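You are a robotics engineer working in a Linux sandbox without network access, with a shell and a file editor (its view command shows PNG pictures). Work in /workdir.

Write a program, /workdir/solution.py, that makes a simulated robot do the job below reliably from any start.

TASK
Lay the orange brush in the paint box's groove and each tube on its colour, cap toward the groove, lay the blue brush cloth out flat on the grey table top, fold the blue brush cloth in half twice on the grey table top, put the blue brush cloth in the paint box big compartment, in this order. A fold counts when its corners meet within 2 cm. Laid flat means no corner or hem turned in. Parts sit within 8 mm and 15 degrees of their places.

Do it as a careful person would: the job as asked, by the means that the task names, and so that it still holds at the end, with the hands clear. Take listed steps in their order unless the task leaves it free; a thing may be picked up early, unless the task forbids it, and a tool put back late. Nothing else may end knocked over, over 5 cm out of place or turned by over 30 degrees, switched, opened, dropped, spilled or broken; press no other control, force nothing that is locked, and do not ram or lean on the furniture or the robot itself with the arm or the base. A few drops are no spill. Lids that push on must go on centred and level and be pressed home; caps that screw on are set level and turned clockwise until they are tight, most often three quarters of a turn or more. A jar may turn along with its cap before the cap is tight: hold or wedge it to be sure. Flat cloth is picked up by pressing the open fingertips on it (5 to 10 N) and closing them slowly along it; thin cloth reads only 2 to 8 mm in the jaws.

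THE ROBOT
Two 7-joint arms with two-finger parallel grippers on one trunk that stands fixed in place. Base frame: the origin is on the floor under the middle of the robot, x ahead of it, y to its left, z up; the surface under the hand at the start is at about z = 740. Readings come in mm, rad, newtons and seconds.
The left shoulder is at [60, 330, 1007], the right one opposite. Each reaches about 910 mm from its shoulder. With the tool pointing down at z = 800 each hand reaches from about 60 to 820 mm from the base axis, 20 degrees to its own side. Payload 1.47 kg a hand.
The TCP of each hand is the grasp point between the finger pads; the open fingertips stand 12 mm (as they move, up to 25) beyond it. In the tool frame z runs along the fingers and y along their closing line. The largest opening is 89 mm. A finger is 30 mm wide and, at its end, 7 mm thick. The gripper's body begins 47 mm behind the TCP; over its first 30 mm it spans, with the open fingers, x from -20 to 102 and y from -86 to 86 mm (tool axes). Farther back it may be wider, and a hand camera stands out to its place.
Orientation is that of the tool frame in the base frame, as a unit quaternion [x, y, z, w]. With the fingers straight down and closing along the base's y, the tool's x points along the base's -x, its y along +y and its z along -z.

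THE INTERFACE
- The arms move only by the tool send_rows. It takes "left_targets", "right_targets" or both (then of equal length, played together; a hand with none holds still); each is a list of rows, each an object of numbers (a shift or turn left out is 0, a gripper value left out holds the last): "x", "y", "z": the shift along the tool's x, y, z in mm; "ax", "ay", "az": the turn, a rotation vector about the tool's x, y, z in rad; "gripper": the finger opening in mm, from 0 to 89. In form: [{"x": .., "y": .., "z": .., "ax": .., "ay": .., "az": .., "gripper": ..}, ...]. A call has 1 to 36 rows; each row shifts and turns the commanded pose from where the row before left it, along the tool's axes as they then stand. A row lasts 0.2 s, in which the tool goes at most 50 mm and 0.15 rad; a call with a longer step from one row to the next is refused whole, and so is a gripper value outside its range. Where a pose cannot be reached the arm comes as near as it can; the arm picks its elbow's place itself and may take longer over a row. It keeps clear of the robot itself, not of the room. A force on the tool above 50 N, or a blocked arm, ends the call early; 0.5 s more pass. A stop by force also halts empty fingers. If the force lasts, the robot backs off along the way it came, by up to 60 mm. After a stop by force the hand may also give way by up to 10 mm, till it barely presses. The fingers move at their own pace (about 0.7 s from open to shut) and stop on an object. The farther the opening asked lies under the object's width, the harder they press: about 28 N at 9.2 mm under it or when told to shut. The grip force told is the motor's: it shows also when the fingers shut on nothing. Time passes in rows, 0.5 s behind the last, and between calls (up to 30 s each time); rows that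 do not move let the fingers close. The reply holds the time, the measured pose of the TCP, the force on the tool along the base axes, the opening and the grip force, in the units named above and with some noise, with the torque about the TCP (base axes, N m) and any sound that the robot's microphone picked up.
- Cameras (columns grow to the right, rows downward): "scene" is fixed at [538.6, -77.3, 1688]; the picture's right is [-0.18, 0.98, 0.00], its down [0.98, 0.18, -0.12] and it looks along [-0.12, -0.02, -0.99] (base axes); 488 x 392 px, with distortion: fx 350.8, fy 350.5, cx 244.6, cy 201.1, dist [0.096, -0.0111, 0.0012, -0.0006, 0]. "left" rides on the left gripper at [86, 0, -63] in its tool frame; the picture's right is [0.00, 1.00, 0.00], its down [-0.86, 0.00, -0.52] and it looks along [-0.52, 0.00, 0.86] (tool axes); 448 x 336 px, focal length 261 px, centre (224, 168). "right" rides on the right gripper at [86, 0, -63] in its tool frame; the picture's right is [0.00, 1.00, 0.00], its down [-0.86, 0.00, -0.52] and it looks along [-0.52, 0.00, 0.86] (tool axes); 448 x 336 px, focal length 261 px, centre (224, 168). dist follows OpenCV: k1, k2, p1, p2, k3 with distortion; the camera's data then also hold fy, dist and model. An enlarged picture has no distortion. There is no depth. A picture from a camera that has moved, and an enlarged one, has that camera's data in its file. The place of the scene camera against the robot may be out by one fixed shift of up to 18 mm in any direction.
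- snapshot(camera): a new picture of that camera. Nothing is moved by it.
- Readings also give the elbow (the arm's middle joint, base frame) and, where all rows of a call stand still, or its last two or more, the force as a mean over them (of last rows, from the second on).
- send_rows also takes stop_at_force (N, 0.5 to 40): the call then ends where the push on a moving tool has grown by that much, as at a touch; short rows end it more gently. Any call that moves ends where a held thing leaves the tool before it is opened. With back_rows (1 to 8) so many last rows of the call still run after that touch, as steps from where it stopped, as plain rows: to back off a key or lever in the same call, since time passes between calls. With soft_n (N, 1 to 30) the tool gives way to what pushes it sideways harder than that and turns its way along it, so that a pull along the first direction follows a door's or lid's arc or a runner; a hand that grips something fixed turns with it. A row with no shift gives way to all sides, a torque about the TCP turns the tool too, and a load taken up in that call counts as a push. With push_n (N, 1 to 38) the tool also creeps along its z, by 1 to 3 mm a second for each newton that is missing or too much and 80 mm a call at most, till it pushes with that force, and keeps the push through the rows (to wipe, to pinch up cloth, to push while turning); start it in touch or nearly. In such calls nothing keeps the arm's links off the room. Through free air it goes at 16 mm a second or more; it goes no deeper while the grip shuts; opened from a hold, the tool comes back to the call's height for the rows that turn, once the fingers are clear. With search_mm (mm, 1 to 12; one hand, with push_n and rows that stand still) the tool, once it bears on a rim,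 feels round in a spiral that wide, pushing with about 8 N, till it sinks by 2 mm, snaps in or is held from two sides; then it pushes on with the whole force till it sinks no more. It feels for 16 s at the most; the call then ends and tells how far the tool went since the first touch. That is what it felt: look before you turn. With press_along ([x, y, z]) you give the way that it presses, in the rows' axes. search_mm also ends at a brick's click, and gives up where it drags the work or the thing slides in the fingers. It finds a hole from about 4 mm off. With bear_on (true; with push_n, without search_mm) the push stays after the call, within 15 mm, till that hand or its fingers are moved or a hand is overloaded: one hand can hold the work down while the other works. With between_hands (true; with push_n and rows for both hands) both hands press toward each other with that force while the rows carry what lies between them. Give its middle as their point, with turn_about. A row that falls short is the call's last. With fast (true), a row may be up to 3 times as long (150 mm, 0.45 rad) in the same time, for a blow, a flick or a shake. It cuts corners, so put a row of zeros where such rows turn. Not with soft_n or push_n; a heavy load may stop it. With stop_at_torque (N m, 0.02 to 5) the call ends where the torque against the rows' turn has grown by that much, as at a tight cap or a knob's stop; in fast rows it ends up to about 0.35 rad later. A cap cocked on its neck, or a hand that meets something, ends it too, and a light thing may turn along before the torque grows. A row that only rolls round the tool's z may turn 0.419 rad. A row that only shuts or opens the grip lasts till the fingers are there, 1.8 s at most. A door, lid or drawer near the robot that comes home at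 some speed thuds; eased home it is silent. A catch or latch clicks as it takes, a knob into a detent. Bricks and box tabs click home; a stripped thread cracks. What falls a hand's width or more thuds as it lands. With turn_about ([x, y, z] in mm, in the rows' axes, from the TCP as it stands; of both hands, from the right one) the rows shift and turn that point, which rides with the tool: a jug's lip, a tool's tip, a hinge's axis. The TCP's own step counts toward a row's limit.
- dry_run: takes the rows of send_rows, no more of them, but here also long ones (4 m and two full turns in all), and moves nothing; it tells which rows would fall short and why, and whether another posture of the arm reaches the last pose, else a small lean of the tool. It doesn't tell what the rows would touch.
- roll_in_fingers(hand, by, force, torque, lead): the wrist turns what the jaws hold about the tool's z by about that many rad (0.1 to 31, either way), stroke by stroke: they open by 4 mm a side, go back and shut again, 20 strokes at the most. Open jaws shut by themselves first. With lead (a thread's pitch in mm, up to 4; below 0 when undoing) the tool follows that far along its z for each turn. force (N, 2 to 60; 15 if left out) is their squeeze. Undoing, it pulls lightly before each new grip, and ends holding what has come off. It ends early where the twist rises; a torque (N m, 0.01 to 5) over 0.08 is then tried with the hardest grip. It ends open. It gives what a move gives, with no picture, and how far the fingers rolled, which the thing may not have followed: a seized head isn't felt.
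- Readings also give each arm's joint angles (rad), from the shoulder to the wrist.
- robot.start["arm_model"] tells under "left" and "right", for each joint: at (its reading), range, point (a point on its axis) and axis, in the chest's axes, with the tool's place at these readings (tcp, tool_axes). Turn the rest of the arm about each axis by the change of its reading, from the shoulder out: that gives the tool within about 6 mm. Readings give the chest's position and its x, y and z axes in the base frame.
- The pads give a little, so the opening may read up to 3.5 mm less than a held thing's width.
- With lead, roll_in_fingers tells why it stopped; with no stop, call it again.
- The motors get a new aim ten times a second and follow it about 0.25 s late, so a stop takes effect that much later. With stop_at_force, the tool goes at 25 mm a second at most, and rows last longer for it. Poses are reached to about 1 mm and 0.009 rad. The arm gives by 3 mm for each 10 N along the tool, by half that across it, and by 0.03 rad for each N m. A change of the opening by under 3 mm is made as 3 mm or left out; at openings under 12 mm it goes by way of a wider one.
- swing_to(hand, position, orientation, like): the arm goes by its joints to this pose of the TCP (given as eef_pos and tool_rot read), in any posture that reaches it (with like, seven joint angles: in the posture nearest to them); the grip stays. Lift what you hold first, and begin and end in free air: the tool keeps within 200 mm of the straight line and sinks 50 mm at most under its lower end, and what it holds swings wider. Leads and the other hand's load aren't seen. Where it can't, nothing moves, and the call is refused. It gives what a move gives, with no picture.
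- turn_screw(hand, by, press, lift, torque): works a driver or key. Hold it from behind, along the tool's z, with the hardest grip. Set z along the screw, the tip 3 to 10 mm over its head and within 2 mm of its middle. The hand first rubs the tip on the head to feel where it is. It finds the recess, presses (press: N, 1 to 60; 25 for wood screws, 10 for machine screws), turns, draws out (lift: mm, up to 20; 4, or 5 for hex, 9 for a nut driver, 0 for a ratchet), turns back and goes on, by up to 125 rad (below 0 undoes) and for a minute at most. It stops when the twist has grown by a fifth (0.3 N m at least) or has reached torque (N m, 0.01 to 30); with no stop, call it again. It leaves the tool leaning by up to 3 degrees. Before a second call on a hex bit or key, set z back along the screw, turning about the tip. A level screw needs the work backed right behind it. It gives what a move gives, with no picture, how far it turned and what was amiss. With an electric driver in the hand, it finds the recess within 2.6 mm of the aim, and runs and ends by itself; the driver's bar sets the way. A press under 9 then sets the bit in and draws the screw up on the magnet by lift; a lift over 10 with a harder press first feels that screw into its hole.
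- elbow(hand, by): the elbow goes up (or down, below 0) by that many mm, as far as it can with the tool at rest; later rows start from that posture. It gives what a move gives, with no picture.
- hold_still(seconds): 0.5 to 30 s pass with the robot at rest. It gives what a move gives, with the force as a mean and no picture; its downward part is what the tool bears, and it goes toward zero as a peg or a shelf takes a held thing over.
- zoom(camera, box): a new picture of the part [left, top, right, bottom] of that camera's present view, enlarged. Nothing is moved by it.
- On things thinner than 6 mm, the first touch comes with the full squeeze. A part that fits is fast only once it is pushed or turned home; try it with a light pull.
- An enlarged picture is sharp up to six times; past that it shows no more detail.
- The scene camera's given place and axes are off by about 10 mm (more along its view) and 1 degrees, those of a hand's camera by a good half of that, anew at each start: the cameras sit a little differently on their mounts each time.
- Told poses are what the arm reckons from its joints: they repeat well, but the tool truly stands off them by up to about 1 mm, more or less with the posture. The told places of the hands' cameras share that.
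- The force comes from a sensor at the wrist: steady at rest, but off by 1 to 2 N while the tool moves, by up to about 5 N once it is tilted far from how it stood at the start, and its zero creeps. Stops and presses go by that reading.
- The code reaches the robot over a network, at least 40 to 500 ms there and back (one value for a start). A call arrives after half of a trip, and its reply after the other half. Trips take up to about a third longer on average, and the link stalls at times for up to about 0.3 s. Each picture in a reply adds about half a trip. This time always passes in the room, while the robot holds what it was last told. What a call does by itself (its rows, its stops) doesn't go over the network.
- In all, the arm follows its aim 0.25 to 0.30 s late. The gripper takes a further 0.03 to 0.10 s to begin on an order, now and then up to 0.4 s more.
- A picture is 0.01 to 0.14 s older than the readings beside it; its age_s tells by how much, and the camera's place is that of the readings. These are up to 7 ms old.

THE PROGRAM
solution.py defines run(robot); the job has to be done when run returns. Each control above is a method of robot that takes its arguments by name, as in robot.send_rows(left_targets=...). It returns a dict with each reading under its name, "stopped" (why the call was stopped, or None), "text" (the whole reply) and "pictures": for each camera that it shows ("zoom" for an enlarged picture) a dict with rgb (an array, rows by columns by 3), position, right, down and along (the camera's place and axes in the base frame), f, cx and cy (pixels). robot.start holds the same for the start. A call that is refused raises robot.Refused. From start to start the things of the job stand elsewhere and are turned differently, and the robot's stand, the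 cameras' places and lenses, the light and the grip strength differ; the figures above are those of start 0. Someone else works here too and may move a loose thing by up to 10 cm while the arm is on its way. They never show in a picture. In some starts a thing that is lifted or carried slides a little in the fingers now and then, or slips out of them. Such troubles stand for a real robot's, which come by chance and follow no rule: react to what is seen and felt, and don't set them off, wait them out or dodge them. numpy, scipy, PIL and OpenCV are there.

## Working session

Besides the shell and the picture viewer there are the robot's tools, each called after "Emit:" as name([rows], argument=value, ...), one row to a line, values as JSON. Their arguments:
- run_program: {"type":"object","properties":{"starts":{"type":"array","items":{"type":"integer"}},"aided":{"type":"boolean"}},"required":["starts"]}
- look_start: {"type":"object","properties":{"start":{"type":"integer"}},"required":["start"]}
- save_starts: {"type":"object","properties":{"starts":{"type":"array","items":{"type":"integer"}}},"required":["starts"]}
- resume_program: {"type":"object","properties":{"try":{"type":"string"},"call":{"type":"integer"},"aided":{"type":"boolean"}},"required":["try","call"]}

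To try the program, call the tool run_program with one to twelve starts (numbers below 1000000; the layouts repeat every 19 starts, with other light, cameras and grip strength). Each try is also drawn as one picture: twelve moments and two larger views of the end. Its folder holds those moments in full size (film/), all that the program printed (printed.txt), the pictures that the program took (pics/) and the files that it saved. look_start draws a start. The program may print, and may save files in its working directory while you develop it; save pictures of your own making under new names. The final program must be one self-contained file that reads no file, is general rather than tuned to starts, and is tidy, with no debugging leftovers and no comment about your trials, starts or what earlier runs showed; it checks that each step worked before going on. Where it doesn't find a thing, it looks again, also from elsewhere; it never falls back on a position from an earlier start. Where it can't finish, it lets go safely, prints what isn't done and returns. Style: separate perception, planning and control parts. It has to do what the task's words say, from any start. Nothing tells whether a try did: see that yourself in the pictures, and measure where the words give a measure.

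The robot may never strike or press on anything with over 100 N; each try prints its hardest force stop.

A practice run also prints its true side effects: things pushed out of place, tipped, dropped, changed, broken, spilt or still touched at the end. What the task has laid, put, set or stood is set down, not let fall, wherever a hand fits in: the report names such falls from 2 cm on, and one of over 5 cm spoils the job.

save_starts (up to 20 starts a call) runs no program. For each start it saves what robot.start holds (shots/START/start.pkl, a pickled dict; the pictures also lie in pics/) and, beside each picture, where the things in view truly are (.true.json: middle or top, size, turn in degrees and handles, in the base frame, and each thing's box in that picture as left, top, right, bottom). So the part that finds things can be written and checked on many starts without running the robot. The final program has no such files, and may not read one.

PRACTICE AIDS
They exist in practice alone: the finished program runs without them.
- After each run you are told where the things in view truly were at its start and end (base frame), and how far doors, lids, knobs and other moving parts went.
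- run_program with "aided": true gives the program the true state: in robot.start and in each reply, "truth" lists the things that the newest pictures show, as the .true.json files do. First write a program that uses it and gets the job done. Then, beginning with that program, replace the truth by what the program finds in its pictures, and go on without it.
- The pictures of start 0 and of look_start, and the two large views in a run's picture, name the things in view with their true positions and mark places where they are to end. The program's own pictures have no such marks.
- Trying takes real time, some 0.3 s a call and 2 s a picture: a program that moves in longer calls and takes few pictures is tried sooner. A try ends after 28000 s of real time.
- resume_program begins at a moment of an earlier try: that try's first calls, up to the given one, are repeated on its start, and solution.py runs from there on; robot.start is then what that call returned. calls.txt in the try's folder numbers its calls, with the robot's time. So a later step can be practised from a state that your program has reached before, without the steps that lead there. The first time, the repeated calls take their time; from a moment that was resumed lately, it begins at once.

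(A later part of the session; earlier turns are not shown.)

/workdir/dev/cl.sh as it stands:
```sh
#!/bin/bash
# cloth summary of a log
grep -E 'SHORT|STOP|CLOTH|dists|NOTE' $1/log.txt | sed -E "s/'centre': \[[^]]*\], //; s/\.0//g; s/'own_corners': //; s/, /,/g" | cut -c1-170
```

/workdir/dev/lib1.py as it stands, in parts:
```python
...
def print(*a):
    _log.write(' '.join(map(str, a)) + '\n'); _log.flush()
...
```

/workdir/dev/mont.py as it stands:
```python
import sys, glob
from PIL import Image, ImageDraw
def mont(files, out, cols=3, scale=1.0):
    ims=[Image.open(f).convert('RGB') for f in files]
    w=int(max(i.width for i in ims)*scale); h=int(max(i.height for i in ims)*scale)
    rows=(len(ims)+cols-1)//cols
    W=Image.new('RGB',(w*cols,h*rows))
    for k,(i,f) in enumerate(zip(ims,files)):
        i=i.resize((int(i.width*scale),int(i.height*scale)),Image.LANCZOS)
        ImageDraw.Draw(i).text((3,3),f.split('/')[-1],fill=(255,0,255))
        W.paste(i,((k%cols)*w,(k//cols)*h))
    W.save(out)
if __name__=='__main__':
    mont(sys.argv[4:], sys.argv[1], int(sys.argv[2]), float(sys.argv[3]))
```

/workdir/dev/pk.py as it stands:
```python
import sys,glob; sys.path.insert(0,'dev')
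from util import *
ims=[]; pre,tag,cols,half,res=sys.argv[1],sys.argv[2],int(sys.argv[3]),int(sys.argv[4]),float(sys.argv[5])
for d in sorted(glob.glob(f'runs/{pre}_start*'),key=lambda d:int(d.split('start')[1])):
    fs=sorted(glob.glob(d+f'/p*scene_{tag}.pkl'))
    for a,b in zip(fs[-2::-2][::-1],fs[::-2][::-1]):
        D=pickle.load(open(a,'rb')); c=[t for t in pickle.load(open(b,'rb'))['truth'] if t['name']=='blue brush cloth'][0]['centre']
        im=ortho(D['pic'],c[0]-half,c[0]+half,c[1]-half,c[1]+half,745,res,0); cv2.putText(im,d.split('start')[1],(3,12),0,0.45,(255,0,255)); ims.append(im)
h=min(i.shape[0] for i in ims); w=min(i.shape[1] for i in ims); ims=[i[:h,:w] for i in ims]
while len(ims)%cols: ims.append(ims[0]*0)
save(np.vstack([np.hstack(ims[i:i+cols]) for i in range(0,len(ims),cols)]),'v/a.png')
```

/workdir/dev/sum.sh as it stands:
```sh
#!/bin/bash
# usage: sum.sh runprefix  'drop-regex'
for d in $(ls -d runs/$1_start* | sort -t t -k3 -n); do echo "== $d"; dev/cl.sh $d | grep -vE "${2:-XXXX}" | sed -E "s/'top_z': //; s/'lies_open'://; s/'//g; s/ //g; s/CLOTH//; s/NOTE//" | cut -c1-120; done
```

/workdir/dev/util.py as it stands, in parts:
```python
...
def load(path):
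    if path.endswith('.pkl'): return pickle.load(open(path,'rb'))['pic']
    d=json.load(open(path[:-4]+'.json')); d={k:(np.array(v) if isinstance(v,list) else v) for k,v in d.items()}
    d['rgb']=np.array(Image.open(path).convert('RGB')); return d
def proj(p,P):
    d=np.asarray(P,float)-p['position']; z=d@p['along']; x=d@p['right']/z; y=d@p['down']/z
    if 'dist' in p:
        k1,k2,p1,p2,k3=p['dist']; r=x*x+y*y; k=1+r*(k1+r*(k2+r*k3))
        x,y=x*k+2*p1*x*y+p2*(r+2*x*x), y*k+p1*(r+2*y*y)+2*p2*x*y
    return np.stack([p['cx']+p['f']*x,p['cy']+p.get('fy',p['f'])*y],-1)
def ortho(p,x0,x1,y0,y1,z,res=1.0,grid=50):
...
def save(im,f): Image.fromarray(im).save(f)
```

```bash
cd /workdir; dev/sum.sh 017 'slid|before|flat|held|mid|top |pinched|dragged|lifted' | awk '!s[$0 FILENAME NR-NR]++' ; python dev/pk.py 017 fold2 4 130 0.8
```

```text
== runs/017_start0
(98,90,0,0,44,7,0,35,50,0,0,7)
openings[2.4,2.4]
[27]fold1{759,[[280,-105,741],[287,-407,741],[287,-405,745],[291,-109,757]],0.52}
dists{03:(12,20),12:(2,4)}
touchz-2.4F[-1.2,-0.8,7.3]lever30.1
openings7.6
[48]fold2{769,[[290,-397,742],[292,-383,741],[290,-381,742],[296,-403,741]],0.27}
dists{01:(14,14),02:(16,16),03:(8,9),12:(3,3),13:(20,20),23:(23,23)}
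touchz-1.3F[-0.4,-1.7,6.6]lever30.2
openings6.8
[62]in{794,[[427,-2,753],[435,8,756],[433,9,758],[436,-3,754]],0.26}
dists{01:(13,13),02:(13,13),03:(9,9),12:(2,3),13:(11,11),23:(12,13)}
[67]in{794,[[427,-2,753],[435,8,756],[433,9,758],[436,-3,754]],0.26}
== runs/017_start1
(98,90,0,0,44,7,0,45,60,0,0,7)
openings[2.6,2.6]
[27]fold1{759,[[304,-1,741],[306,-302,741],[307,-302,743],[309,-2,751]],0.52}
dists{03:(5,11),12:(1,2)}
touchz-2.7F[-1.5,-1.9,8]lever40
openings8.3
[48]fold2{770,[[316,-294,742],[312,-277,741],[313,-277,743],[321,-300,741]],0.26}
dists{01:(17,17),02:(17,17),03:(8,8),12:(1,2),13:(25,25),23:(24,24)}
touchz-3.3F[-0.6,-0.6,5.5]lever38.2
openings6.4
[62]in{791,[[428,98,760],[432,108,760],[433,108,762],[440,94,757]],0.26}
dists{01:(11,11),02:(11,11),03:(13,13),12:(1,2),13:(16,16),23:(16,16)}
[67]in{791,[[428,98,760],[432,108,760],[433,108,762],[440,94,757]],0.26}
== runs/017_start2
(98,110,0,0.6,44,7,0,55,70,0,1.5,7)
openings[2.5,2.5]
[27]fold1{759,[[304,-1,741],[305,-304,741],[306,-302,745],[311,-2,752]],0.52}
dists{03:(7,13),12:(2,5)}
touchz-2.6F[-1.2,-0.3,7.3]lever38.5
[48]fold2{770,[[313,-284,745],[312,-279,741],[312,-277,743],[319,-292,741]],0.27}
dists{01:(5,6),02:(7,7),03:(10,11),12:(2,3),13:(15,15),23:(17,17)}
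touchz-2.8F[0.1,-0.3,5.6]lever39.3
openings3.9
[62]in{801,[[424,120,762],[433,108,756],[434,108,758],[436,101,757]],0.26}
dists{01:(15,16),02:(16,16),03:(22,23),12:(1,2),13:(8,8),23:(7,7)}
[67]in{801,[[424,120,762],[433,108,756],[434,108,758],[436,101,757]],0.26}
== runs/017_start3
(98,100,0,0.3,44,7,0,35,50,1,1.5,7)
openings[2.3,2.3]
[27]fold1{759,[[305,49,741],[306,-254,741],[308,-253,745],[310,44,753]],0.52}
dists{03:(7,14),12:(2,5)}
touchz-2F[-1.8,-0.8,7.2]lever34.7
openings8.4
[48]fold2{773,[[312,-241,744],[311,-230,741],[313,-229,743],[316,-247,741]],0.27}
dists{01:(11,11),02:(12,12),03:(7,8),12:(2,3),13:(18,18),23:(18,18)}
touchz-1.4F[-0.5,-0.6,5.4]lever25.9
openings4.9
[62]in{784,[[427,151,761],[435,158,760],[436,158,762],[435,150,761]],0.26}
dists{01:(11,11),02:(11,11),03:(8,8),12:(1,2),13:(8,8),23:(8,8)}
[67]in{784,[[427,151,761],[435,158,760],[436,158,762],[435,150,761]],0.26}
== runs/017_start4
(98,90,0,0,44,5,0,45,60,1,1.5,5)
[27]fold1{759,[[307,-1,741],[304,-302,741],[307,-300,750],[316,-4,758]],0.52}
dists{03:(9,19),12:(4,10)}
touchz-1.7F[-1.6,-0.4,5.2]lever49.8
openings7.1
[48]fold2{771,[[318,-226,770],[309,-278,741],[310,-276,743],[317,-300,741]],0.27}
dists{01:(53,60),02:(51,57),03:(74,79),12:(2,3),13:(23,23),23:(25,25)}
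touchz-2.2F[-0.7,-0.2,4]lever40.2
openings4.8
[62]in{794,[[446,97,767],[456,104,760],[456,107,762],[460,96,756]],0.23}
dists{01:(12,14),02:(14,15),03:(14,18),12:(3,4),13:(9,10),23:(12,13)}
[67]in{794,[[446,97,767],[456,104,760],[456,107,762],[460,96,756]],0.23}
== runs/017_start6
(98,100,0,0.3,44,5,0,35,50,0,2.5,5)
[27]fold1{761,[[304,-4,741],[303,-301,741],[314,-298,761],[315,-4,757]],0.51}
dists{03:(11,19),12:(11,23)}
touchz-2.3F[-1.3,-0.5,4.9]lever28.6
[48]fold2{767,[[311,-286,743],[309,-278,741],[308,-276,742],[317,-294,741]],0.27}
dists{01:(8,8),02:(10,10),03:(10,10),12:(2,2),13:(18,18),23:(20,20)}
touchz-0.5F[0.1,0.2,4.2]lever28.6
openings4.6
[62]in{791,[[415,126,767],[444,109,762],[442,106,763],[444,97,760]],0.27}
dists{01:(34,34),02:(34,34),03:(41,42),12:(4,4),13:(12,12),23:(9,10)}
[67]in{791,[[415,126,767],[444,109,762],[442,106,763],[444,97,760]],0.27}
== runs/017_start7
(98,110,0,0.6,44,5,1.5,45,60,0,2.5,5)
[27]fold1{759,[[300,2,741],[304,-299,741],[306,-297,743],[309,-5,758]],0.52}
dists{03:(11,20),12:(3,3)}
touchz-2.2F[0,-1.1,5.2]lever38.4
openings7.3
[48]fold2{772,[[305,-271,745],[307,-274,741],[309,-272,743],[308,-281,744]],0.27}
dists{01:(4,5),02:(4,5),03:(10,10),12:(3,3),13:(7,8),23:(9,9)}
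touchz-2.2F[0.1,-0.4,4.3]lever4.6
openings2.9
[62]in{796,[[425,121,764],[436,101,757],[438,103,759],[448,98,758]],0.27}
dists{01:(23,24),02:(22,23),03:(33,33),12:(3,3),13:(12,12),23:(11,11)}
[67]in{796,[[425,121,764],[436,101,757],[438,103,759],[448,98,758]],0.27}
== runs/017_start9
(98,90,0,0,44,5,1.5,55,70,1,2.5,5)
[27]fold1{758,[[299,0,741],[308,-301,741],[309,-300,745],[310,-3,757]],0.52}
dists{03:(11,20),12:(1,4)}
touchz-2F[-2,-0.4,4.6]lever23.9
openings8
[48]fold2{774,[[307,-283,744],[312,-278,741],[313,-277,743],[316,-290,742]],0.27}
dists{01:(7,8),02:(8,9),03:(11,12),12:(1,2),13:(13,13),23:(13,13)}
touchz-2F[-0.3,0.1,4]lever32.4
openings13.1
[62]in{786,[[419,121,771],[442,104,761],[442,106,763],[442,97,762]],0.27}
dists{01:(29,30),02:(27,29),03:(33,34),12:(2,3),13:(7,7),23:(9,9)}
[67]in{786,[[419,121,771],[442,104,761],[442,106,763],[442,97,762]],0.27}
== runs/017_start10
(98,90,0,0,44,3.5,0,45,60,0,0,3.5)
openings[2.2,2.2]
[27]fold1{761,[[304,-2,741],[300,-300,741],[318,-297,761],[309,-7,751]],0.51}
dists{03:(7,12),12:(18,27)}
touchz-2F[-0.7,-0.7,4.1]lever51.2
openings7.8
[48]fold2{771,[[317,-289,744],[306,-279,741],[306,-276,743],[321,-294,741]],0.27}
dists{01:(15,15),02:(17,17),03:(6,7),12:(3,4),13:(21,21),23:(23,24)}
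touchz-1.3F[-0.6,-0.4,3.7]lever2.8
openings12.9
[62]in{791,[[443,112,770],[439,104,763],[440,104,767],[463,98,760]],0.27}
dists{01:(9,11),02:(9,9),03:(24,26),12:(1,4),13:(25,25),23:(24,25)}
[67]in{791,[[443,112,770],[439,104,763],[440,104,767],[463,98,760]],0.27}
== runs/017_start11
(98,100,0,0.3,44,3.5,2,45,60,0,3,3.5)
[27]fold1{759,[[300,-1,741],[303,-300,741],[302,-297,743],[304,-4,751]],0.52}
dists{03:(5,11),12:(3,4)}
touchz-1.7F[-0.8,-0.5,3.2]lever15.6
openings7.2
[48]fold2{769,[[308,-284,744],[308,-277,741],[307,-274,742],[311,-289,741]],0.28}
dists{01:(7,8),02:(10,10),03:(6,7),12:(3,3),13:(12,12),23:(16,16)}
touchz-1.5F[-0.9,0.2,3.6]lever19.4
openings12.2
[62]in{785,[[423,124,772],[433,112,762],[432,113,763],[434,104,761]],0.27}
dists{01:(16,19),02:(14,17),03:(23,25),12:(1,2),13:(8,8),23:(9,9)}
[67]in{785,[[423,124,772],[433,112,762],[432,113,763],[434,104,761]],0.27}
== runs/017_start12
(98,100,1,0.3,44,7,0,45,60,1,0,7)
[27]fold1{759,[[305,-2,741],[297,-299,741],[298,-298,752],[311,-3,755]],0.52}
dists{03:(6,15),12:(1,11)}
touchz-2.4F[-2.1,-1.5,7.9]lever39.6
openings6.7
[48]fold2{768,[[302,-306,745],[299,-296,741],[297,-295,742],[306,-313,741]],0.27}
dists{01:(10,11),02:(12,12),03:(8,9),12:(2,2),13:(18,18),23:(20,20)}
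touchz-2.8F[-1,-0.4,6]lever33.8
[62]in{787,[[428,112,769],[440,105,760],[438,106,762],[444,93,757]],0.27}
dists{01:(14,17),02:(12,14),03:(25,28),12:(2,3),13:(13,13),23:(14,15)}
[67]in{787,[[428,112,769],[440,105,760],[438,106,762],[444,93,757]],0.27}
== runs/017_start18
(98,100,0,0.3,50,6,0.7,45,60,-1,2,6)
[27]fold1{759,[[299,-50,741],[305,-352,741],[305,-350,749],[307,-51,752]],0.53}
dists{03:(8,14),12:(2,8)}
touchz-2.7F[-1.5,-0.6,5.9]lever33.9
openings7.7
[48]fold2{770,[[309,-325,744],[309,-327,741],[308,-325,742],[316,-333,743]],0.27}
dists{01:(2,4),02:(1,2),03:(11,11),12:(2,2),13:(9,9),23:(11,11)}
touchz-2.2F[-1.7,-0.8,5.8]lever34.5
openings3.3
[62]in{788,[[443,55,763],[460,27,753],[459,29,758],[480,33,757]],0.29}
dists{01:(33,34),02:(31,31),03:(43,43),12:(2,5),13:(21,21),23:(21,21)}
[67]in{788,[[443,55,763],[460,27,753],[459,29,758],[480,33,757]],0.29}
```

View /workdir/v/a.png

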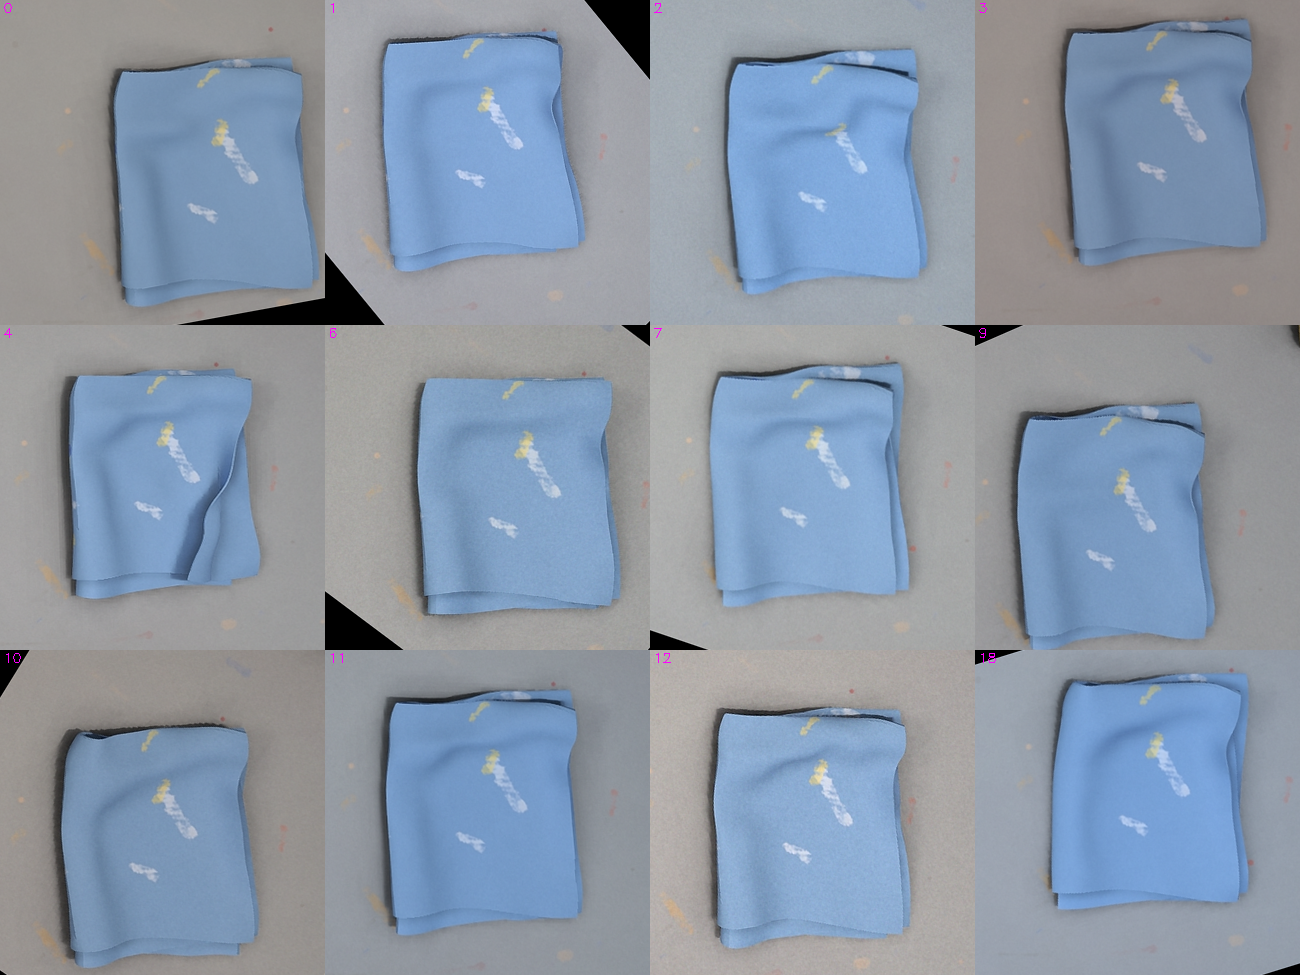

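```bash
cd /workdir; ls runs/013_start0/*.pkl | sed 's/.*\///' | tr '\n' ' '; python - <<'E'
import sys,glob,re; sys.path.insert(0,'dev')
from util import *
d='runs/013_start4'
fs=sorted(glob.glob(d+'/p*_cal.pkl'))
ims=[cv2.resize(load(f)['rgb'],(448,336)) for f in fs]
fs=sorted(glob.glob(d+'/p*_box.pkl'))+sorted(glob.glob(d+'/p*_parts.pkl'))
ims+=[cv2.resize(load(f)['rgb'],(448,336)) for f in fs]
save(np.vstack([np.hstack(ims[i:i+3]) for i in range(0,9,3)]),'v/a.png')
for f in fs: p=load(f); print(f,p['rgb'].shape,{k:v for k,v in p.items() if k!='rgb'})
p=pickle.load(open('shots/4/start.pkl','rb')); print(p.keys()); print({k:v for k,v in p['pictures']['scene'].items() if k!='rgb'}); print({k:v for k,v in p['pictures']['left'].items() if k!='rgb'})
E
```

```text
p002_left_cal.pkl p004_left_cal.pkl p006_left_cal.pkl p008_right_cal.pkl p010_right_cal.pkl p012_scene_cal.pkl p013_scene_box.pkl p014_scene_cloth.pkl p015_scene_cloth.pkl p021_scene_slid.pkl p023_scene_parts.pkl p025_left_parts.pkl p026_scene_next.pkl p028_left_brush_over.pkl p032_scene_next.pkl p034_left_brush_over.pkl p038_scene_next.pkl p040_left_brush_over.pkl p045_left_brush_held.pkl p047_left_brush_above.pkl p051_left_brush_done.pkl p052_scene_next.pkl p053_scene_next.pkl p055_left_black_over.pkl p060_left_black_above.pkl p064_left_black_done.pkl p065_scene_next.pkl p067_left_white_over.pkl p072_left_white_above.pkl p076_left_white_done.pkl p077_scene_next.pkl p079_left_blue_over.pkl p084_left_blue_above.pkl p088_left_blue_done.pkl p089_scene_next.pkl p091_left_yellow_over.pkl p096_left_yellow_above.pkl p100_left_yellow_done.pkl p101_scene_next.pkl p103_left_green_over.pkl p108_left_green_above.pkl p112_left_green_done.pkl p113_scene_next.pkl p115_left_red_over.pkl p120_left_red_above.pkl p124_left_red_done.pkl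 p126_left_all.pkl p128_scene_all.pkl p129_scene_before.pkl p135_scene_flat.pkl p137_scene_flat.pkl p138_scene_flat.pkl p143_scene_held.pkl p145_left_mid.pkl p146_right_mid.pkl p147_scene_mid.pkl p149_left_end.pkl p150_right_end.pkl p152_scene_fold1.pkl p154_left_c1.pkl p155_right_c1.pkl p157_scene_fold1.pkl p158_scene_fold1.pkl p163_scene_held.pkl p165_right_mid.pkl p166_scene_mid.pkl p168_right_end.pkl p170_scene_fold2.pkl p172_right_c2.pkl p174_scene_fold2.pkl p175_scene_fold2.pkl p180_left_lifted.pkl p182_left_dragged.pkl p185_left_in.pkl p187_left_c3.pkl p189_scene_in.pkl p190_scene_in.pkl runs/013_start4/p013_scene_box.pkl (392, 488, 3) {'position': array([ 443.7,  256.8, 1649.2]), 'right': array([-0.9996, -0.0281,  0.    ]), 'down': array([-0.0271,  0.9635, -0.2662]), 'along': array([ 0.0075, -0.2661, -0.9639]), 'f': 768.5, 'cx': 238.0, 'cy': 61.7, 'age_s': 0.063}
runs/013_start4/p023_scene_parts.pkl (392, 488, 3) {'position': array([ 443.7,  256.8, 1649.2]), 'right': array([-0.9996, -0.0281,  0.    ]), 'down': array([-0.0271,  0.9635, -0.2662]), 'along': array([ 0.0075, -0.2661, -0.9639]), 'f': 768.5, 'cx': 238.0, 'cy': 61.7, 'age_s': 0.107}
runs/013_start4/p025_left_parts.pkl (336, 448, 3) {'position': array([ 585.8,  181.5, 1021.2]), 'right': array([-0.0014, -1.    , -0.0017]), 'down': array([-8.529e-01,  3.000e-04,  5.221e-01]), 'along': array([-0.5221,  0.0022, -0.8529]), 'f': 260.8, 'cx': 224.0, 'cy': 168.0, 'age_s': 0.048}
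dict_keys(['stopped', 'text', 'time_s', 'left_eef_pos', 'left_tool_rot', 'left_wrist_force', 'left_ft_torque', 'left_opening', 'left_finger_force', 'left_joint angles', 'left_elbow', 'right_eef_pos', 'right_tool_rot', 'right_wrist_force', 'right_ft_torque', 'right_opening', 'right_finger_force', 'right_joint angles', 'right_elbow', 'chest position', 'chest axes', 'pictures', 'arm_model'])
{'position': array([ 443.7,  256.8, 1649.2]), 'right': array([-0.9996, -0.0281,  0.    ]), 'down': array([-0.0271,  0.9635, -0.2662]), 'along': array([ 0.0075, -0.2661, -0.9639]), 'f': 437.0, 'cx': 244.6, 'cy': 201.1, 'fy': 436.5, 'dist': array([ 0.096 , -0.0111,  0.0012, -0.0006,  0.    ]), 'model': 'radial', 'age_s': 0.096}
{'position': array([ 444.9,  316. , 1073.2]), 'right': array([-0.0016,  1.    ,  0.0027]), 'down': array([ 8.554e-01, -1.000e-04,  5.180e-01]), 'along': array([ 0.518 ,  0.0032, -0.8554]), 'f': 260.8, 'cx': 224.0, 'cy': 168.0, 'age_s': 0.041}
```

View /workdir/v/a.png

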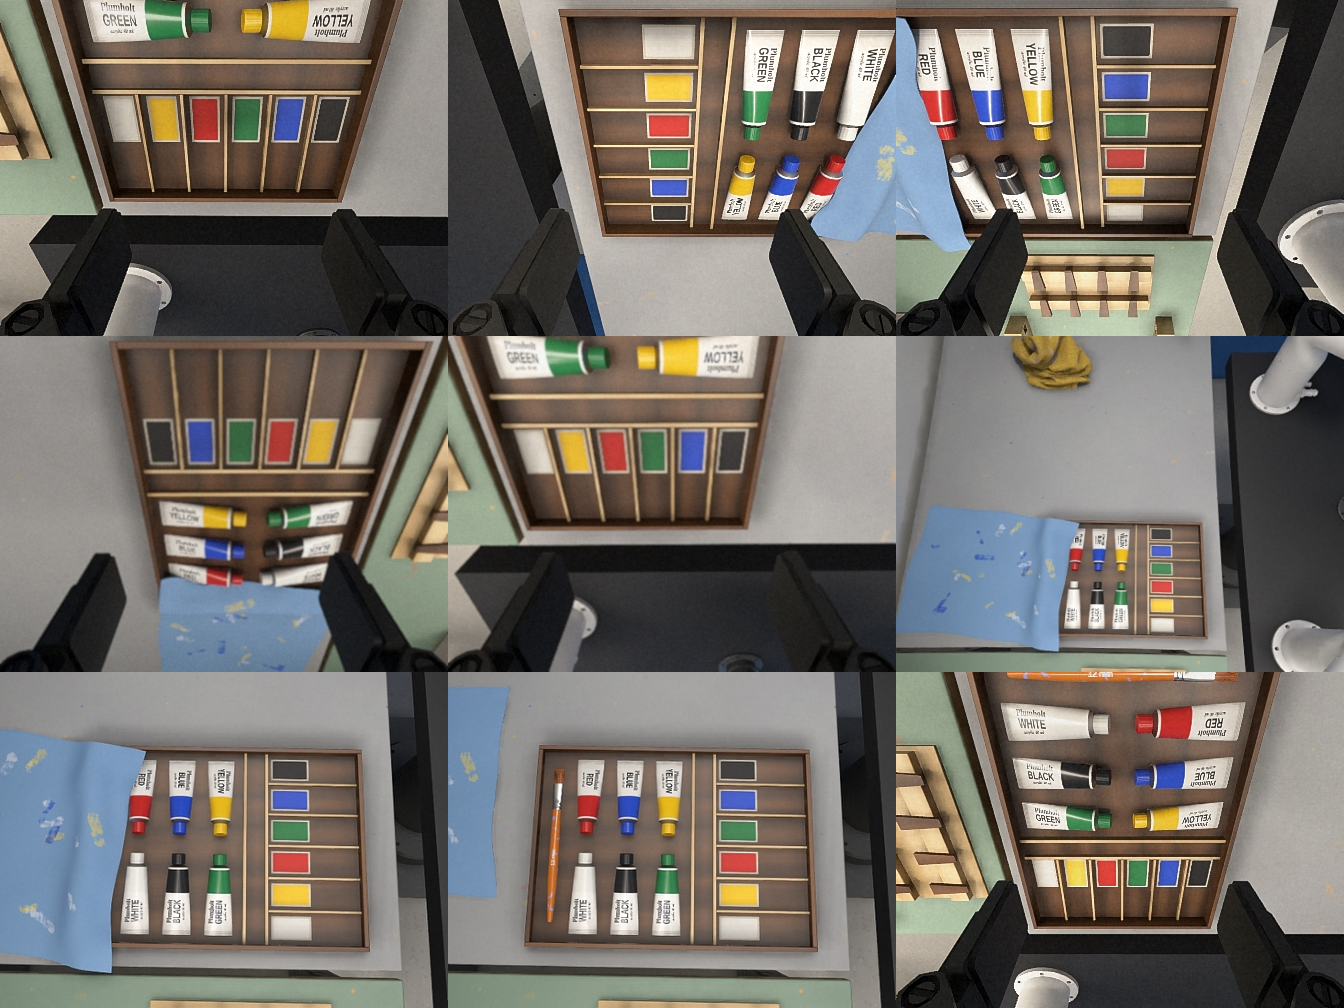

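```bash
cd /workdir; python - <<'E'
import sys,glob,re; sys.path.insert(0,'dev')
from util import *
ims=[]
for d,pat,box,z in (('runs/013_start4','p*_left_cal.pkl',(300,430,90,270),746),('runs/013_start0','p*_left_white_over.pkl',(500,630,60,240),754),('runs/013_start4','p*_left_brush_over.pkl',(530,660,60,300),752)):
    f=sorted(glob.glob(d+'/'+pat))[0]; D=pickle.load(open(f,'rb'))
    im=ortho(D['pic'],*box,z,0.25,10 if 0 else 0); ims.append(im); print(f,D['pic']['position'],[ (t['name'],t['centre'],t.get('size')) for t in D['truth'] if 'white' in t['name'] or 'orange' in t['name']])
W=np.zeros((1040,1440,3),np.uint8); W[:520,:720]=ims[0]; W[:520,720:]=ims[1]; W[520:,:960]=ims[2]
save(W,'v/a.png')
E
```

```text
runs/013_start4/p002_left_cal.pkl [452.3 180.1 993.3] [('white small tube', [548.0, 246.0, 754.0], [106.0, 35.0, 25.0])]
runs/013_start0/p067_left_white_over.pkl [547.6  43.4 932.1] [('white small tube', [548.0, 146.0, 754.0], [106.0, 35.0, 25.0]), ('orange brush', [400.0, 81.0, 752.0], [207.0, 13.0, 12.0])]
runs/013_start4/p028_left_brush_over.pkl [588.6 267.8 961.4] [('white small tube', [548.0, 246.0, 754.0], [106.0, 35.0, 25.0]), ('orange brush', [589.0, 181.0, 752.0], [207.0, 13.0, 12.0])]
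```

View /workdir/v/a.png

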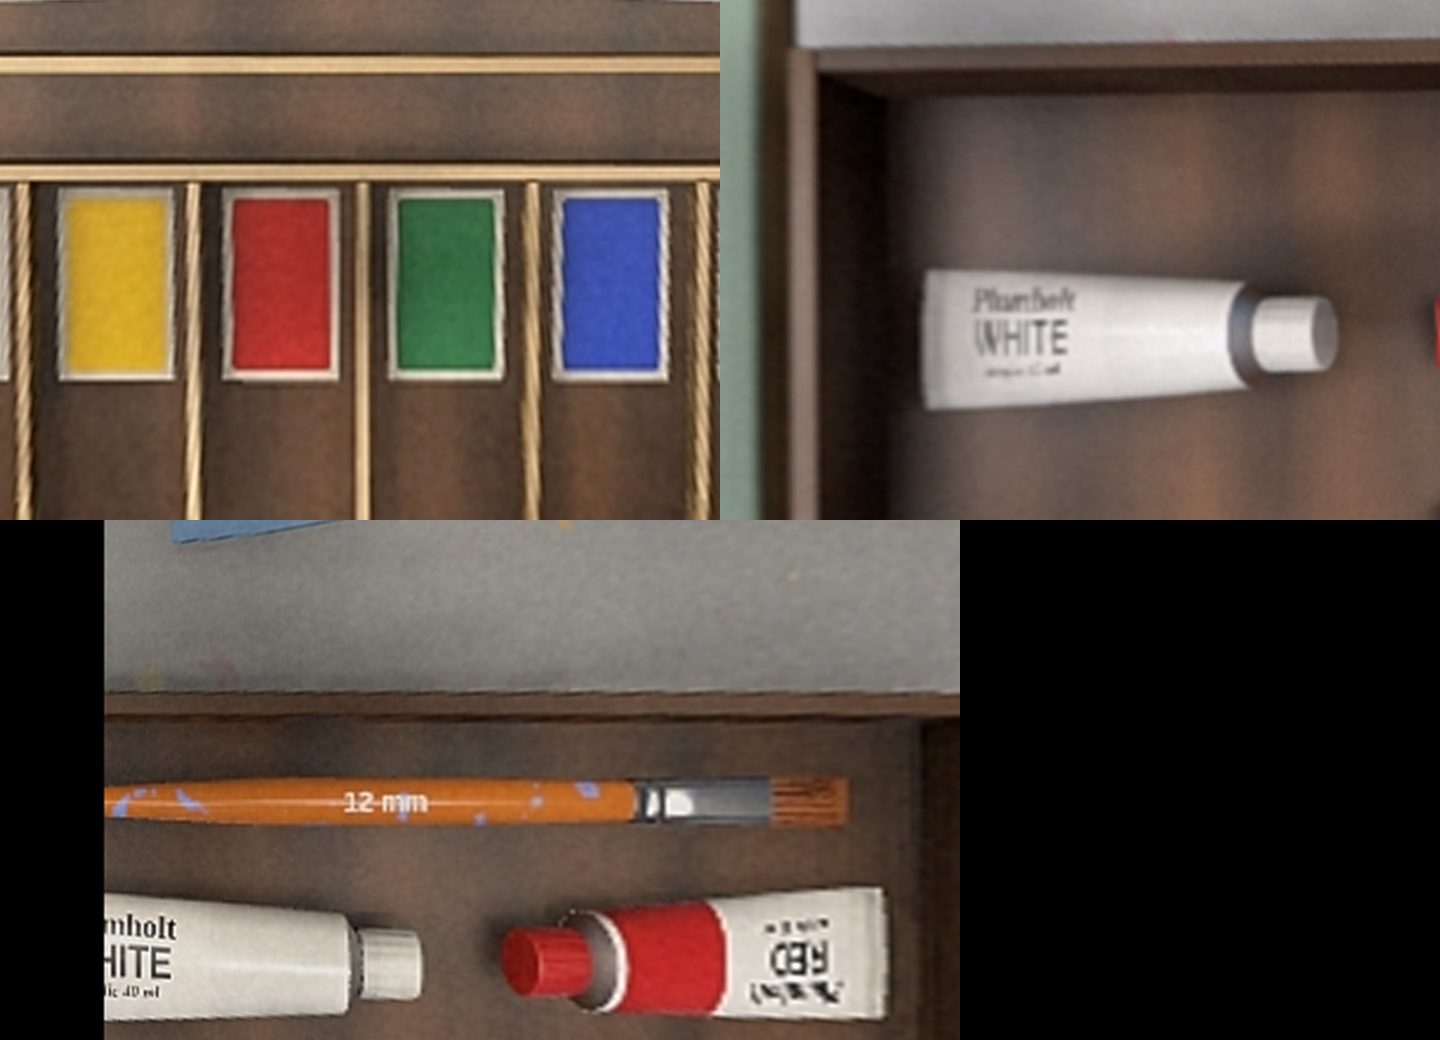

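```bash
cd /workdir; python dev/mont.py v/b.png 5 0.6 $(for i in $(seq 0 18); do ls shots/$i/pics/*scene.png; done)
```

```text
(no output)
```

View /workdir/v/b.png

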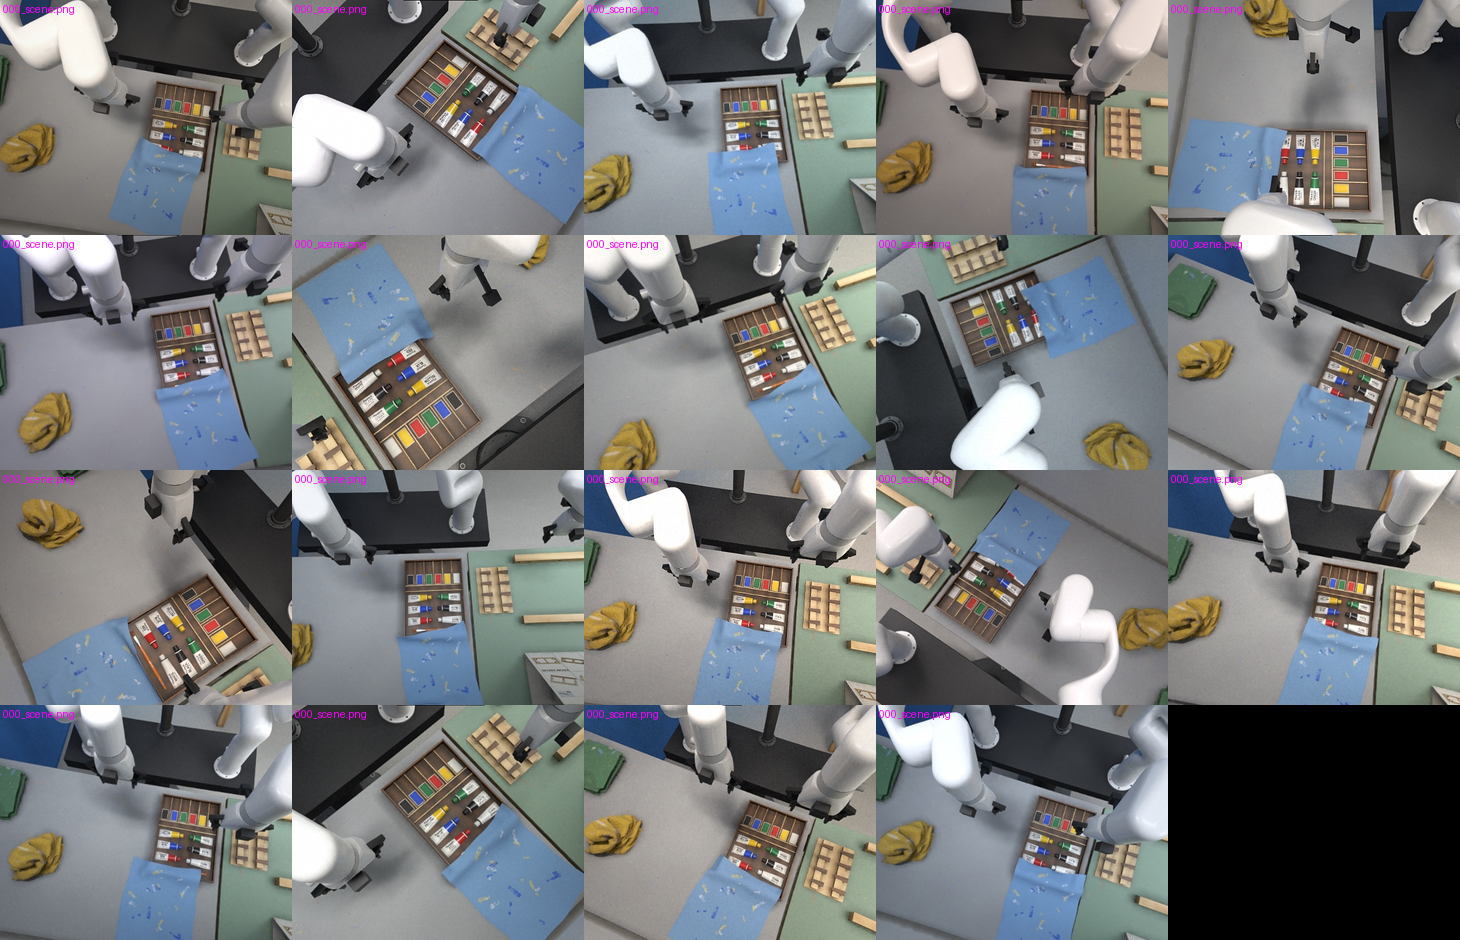

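```bash
cd /workdir; python - <<'E'
import sys,glob,re; sys.path.insert(0,'dev')
from util import *
import colorsys
def hsv(c): h,s,v=colorsys.rgb_to_hsv(*c); return f'{h*360:3.0f}/{s:.2f}/{v:3.0f}'
def at(p,P):
    uv=proj(p,np.array(P,float)); H,W=p['rgb'].shape[:2]; u,v=int(uv[0]),int(uv[1])
    if not(3<u<W-4 and 3<v<H-4): return None
    return np.median(p['rgb'][v-3:v+4,u-3:u+4].reshape(-1,3),0)
for st in (0,3,4,7,9,10,12,15):
    d=f'runs/013_start{st}'; y0={0:80,3:230}.get(st,180); out=[]
    for pat,P in (('left_cal',(330,y0-175,740)),('left_all',(330,y0-175,740)),('left_c1',(660,y0-160,740)),('right_cal',(330,y0-175,740)),('right_c1',(660,y0-450,740)),('scene_cal',(330,y0-200,740)),('scene_box',(330,y0-175,740)),('scene_fold2',(430,y0-350,740))):
        fs=sorted(glob.glob(d+f'/p*{pat}.pkl'))
        if not fs: continue
        c=at(load(fs[0] if 'fold2' not in pat else fs[-2]),P)
        out.append(pat[0]+':'+('-' if c is None else f'{c[0]/c[1]:.2f},{c[2]/c[1]:.2f},{c[1]:.0f}'))
    print(st,' '.join(out))
print('cloth/table in scene')
for st in range(19):
    S=pickle.load(open(f'shots/{st}/start.pkl','rb')); p=S['pictures']['scene']; y0={0:80,18:130,3:230,8:230,16:230}.get(st,180)
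    t=np.median([c for c in (at(p,(x,y0-y,740)) for x in (560,640,700,760) for y in (270,330,400)) if c is not None],0); c=np.median([c for c in (at(p,(x,y0-y,741)) for x in (680,720,760) for y in (0,40,80)) if c is not None],0)
    print(st,hsv(t),hsv(c),hsv(c/t*t.mean()),end=' | ' if st%2==0 else '\n')
E
```

```text
0 l:1.02,1.01,171 l:1.03,1.01,181 l:0.99,1.02,87 r:1.02,0.99,168 r:1.02,0.98,122 s:1.03,0.98,155 s:1.03,0.97,120 s:1.03,0.98,141
3 l:0.98,1.01,141 l:0.97,1.01,155 l:0.95,1.02,86 r:1.03,0.99,158 r:1.01,0.98,101 s:1.05,0.98,147 s:1.06,0.98,125 s:1.05,0.97,148
4 l:1.03,0.97,148 l:1.02,0.97,174 l:1.00,0.96,77 r:1.03,0.98,144 r:1.02,0.98,115 s:1.01,1.00,168 s:1.01,1.00,159 s:1.00,0.99,162
7 l:0.97,1.02,185 l:0.96,1.02,179 l:0.95,1.03,118 r:0.98,1.01,177 r:0.97,1.01,115 s:1.00,0.99,179 s:0.99,0.99,179 s:0.99,0.99,180
9 l:1.00,0.99,148 l:1.01,1.00,166 l:1.04,0.97,96 r:1.01,1.01,162 r:1.00,1.01,126 s:1.00,1.01,164 s:1.00,1.00,156 s:1.00,1.01,155
10 l:1.02,1.01,174 l:1.02,1.01,178 l:1.00,1.03,90 r:0.99,1.04,143 r:0.97,1.04,90 s:1.04,0.97,157 s:1.04,0.97,152 s:1.04,0.97,154
12 l:1.01,1.01,149 l:1.01,1.01,167 l:1.00,1.02,96 r:1.00,0.99,112 r:0.99,0.99,84 s:1.03,0.98,184 s:1.03,0.98,183 s:1.04,0.97,185
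15 l:0.91,1.09,131 l:0.91,1.09,139 l:0.89,1.09,85 r:0.97,1.06,145 r:0.95,1.06,101 s:0.97,1.05,167 s:0.97,1.05,160 s:0.96,1.04,161
cloth/table in scene
0  28/0.05/137 209/0.33/150 210/0.36/154 | 1 226/0.04/157 213/0.39/183 211/0.36/179
2 212/0.09/174 212/0.42/208 210/0.36/198 | 3  19/0.08/140 213/0.33/159 212/0.38/165
4   0/0.01/155 212/0.36/185 211/0.36/186 | 5 240/0.07/158 216/0.41/184 211/0.36/175
6  75/0.01/143 211/0.34/184 212/0.34/186 | 7 140/0.01/160 210/0.34/192 211/0.34/192
8 205/0.11/149 212/0.44/177 212/0.36/168 | 9 240/0.01/156 211/0.38/184 211/0.37/183
10  26/0.05/150 212/0.33/176 212/0.37/181 | 11 215/0.07/149 212/0.41/177 211/0.36/170
12  21/0.05/168 212/0.33/188 211/0.36/193 | 13 350/0.03/224 213/0.37/162 211/0.38/163
14  24/0.03/169 210/0.34/195 210/0.36/198 | 15 213/0.07/150 212/0.42/177 211/0.37/170
16 180/0.01/155 210/0.37/175 211/0.36/174 | 17  22/0.05/168 212/0.33/190 212/0.36/194
18 214/0.12/160 213/0.44/186 211/0.36/175 | 
```

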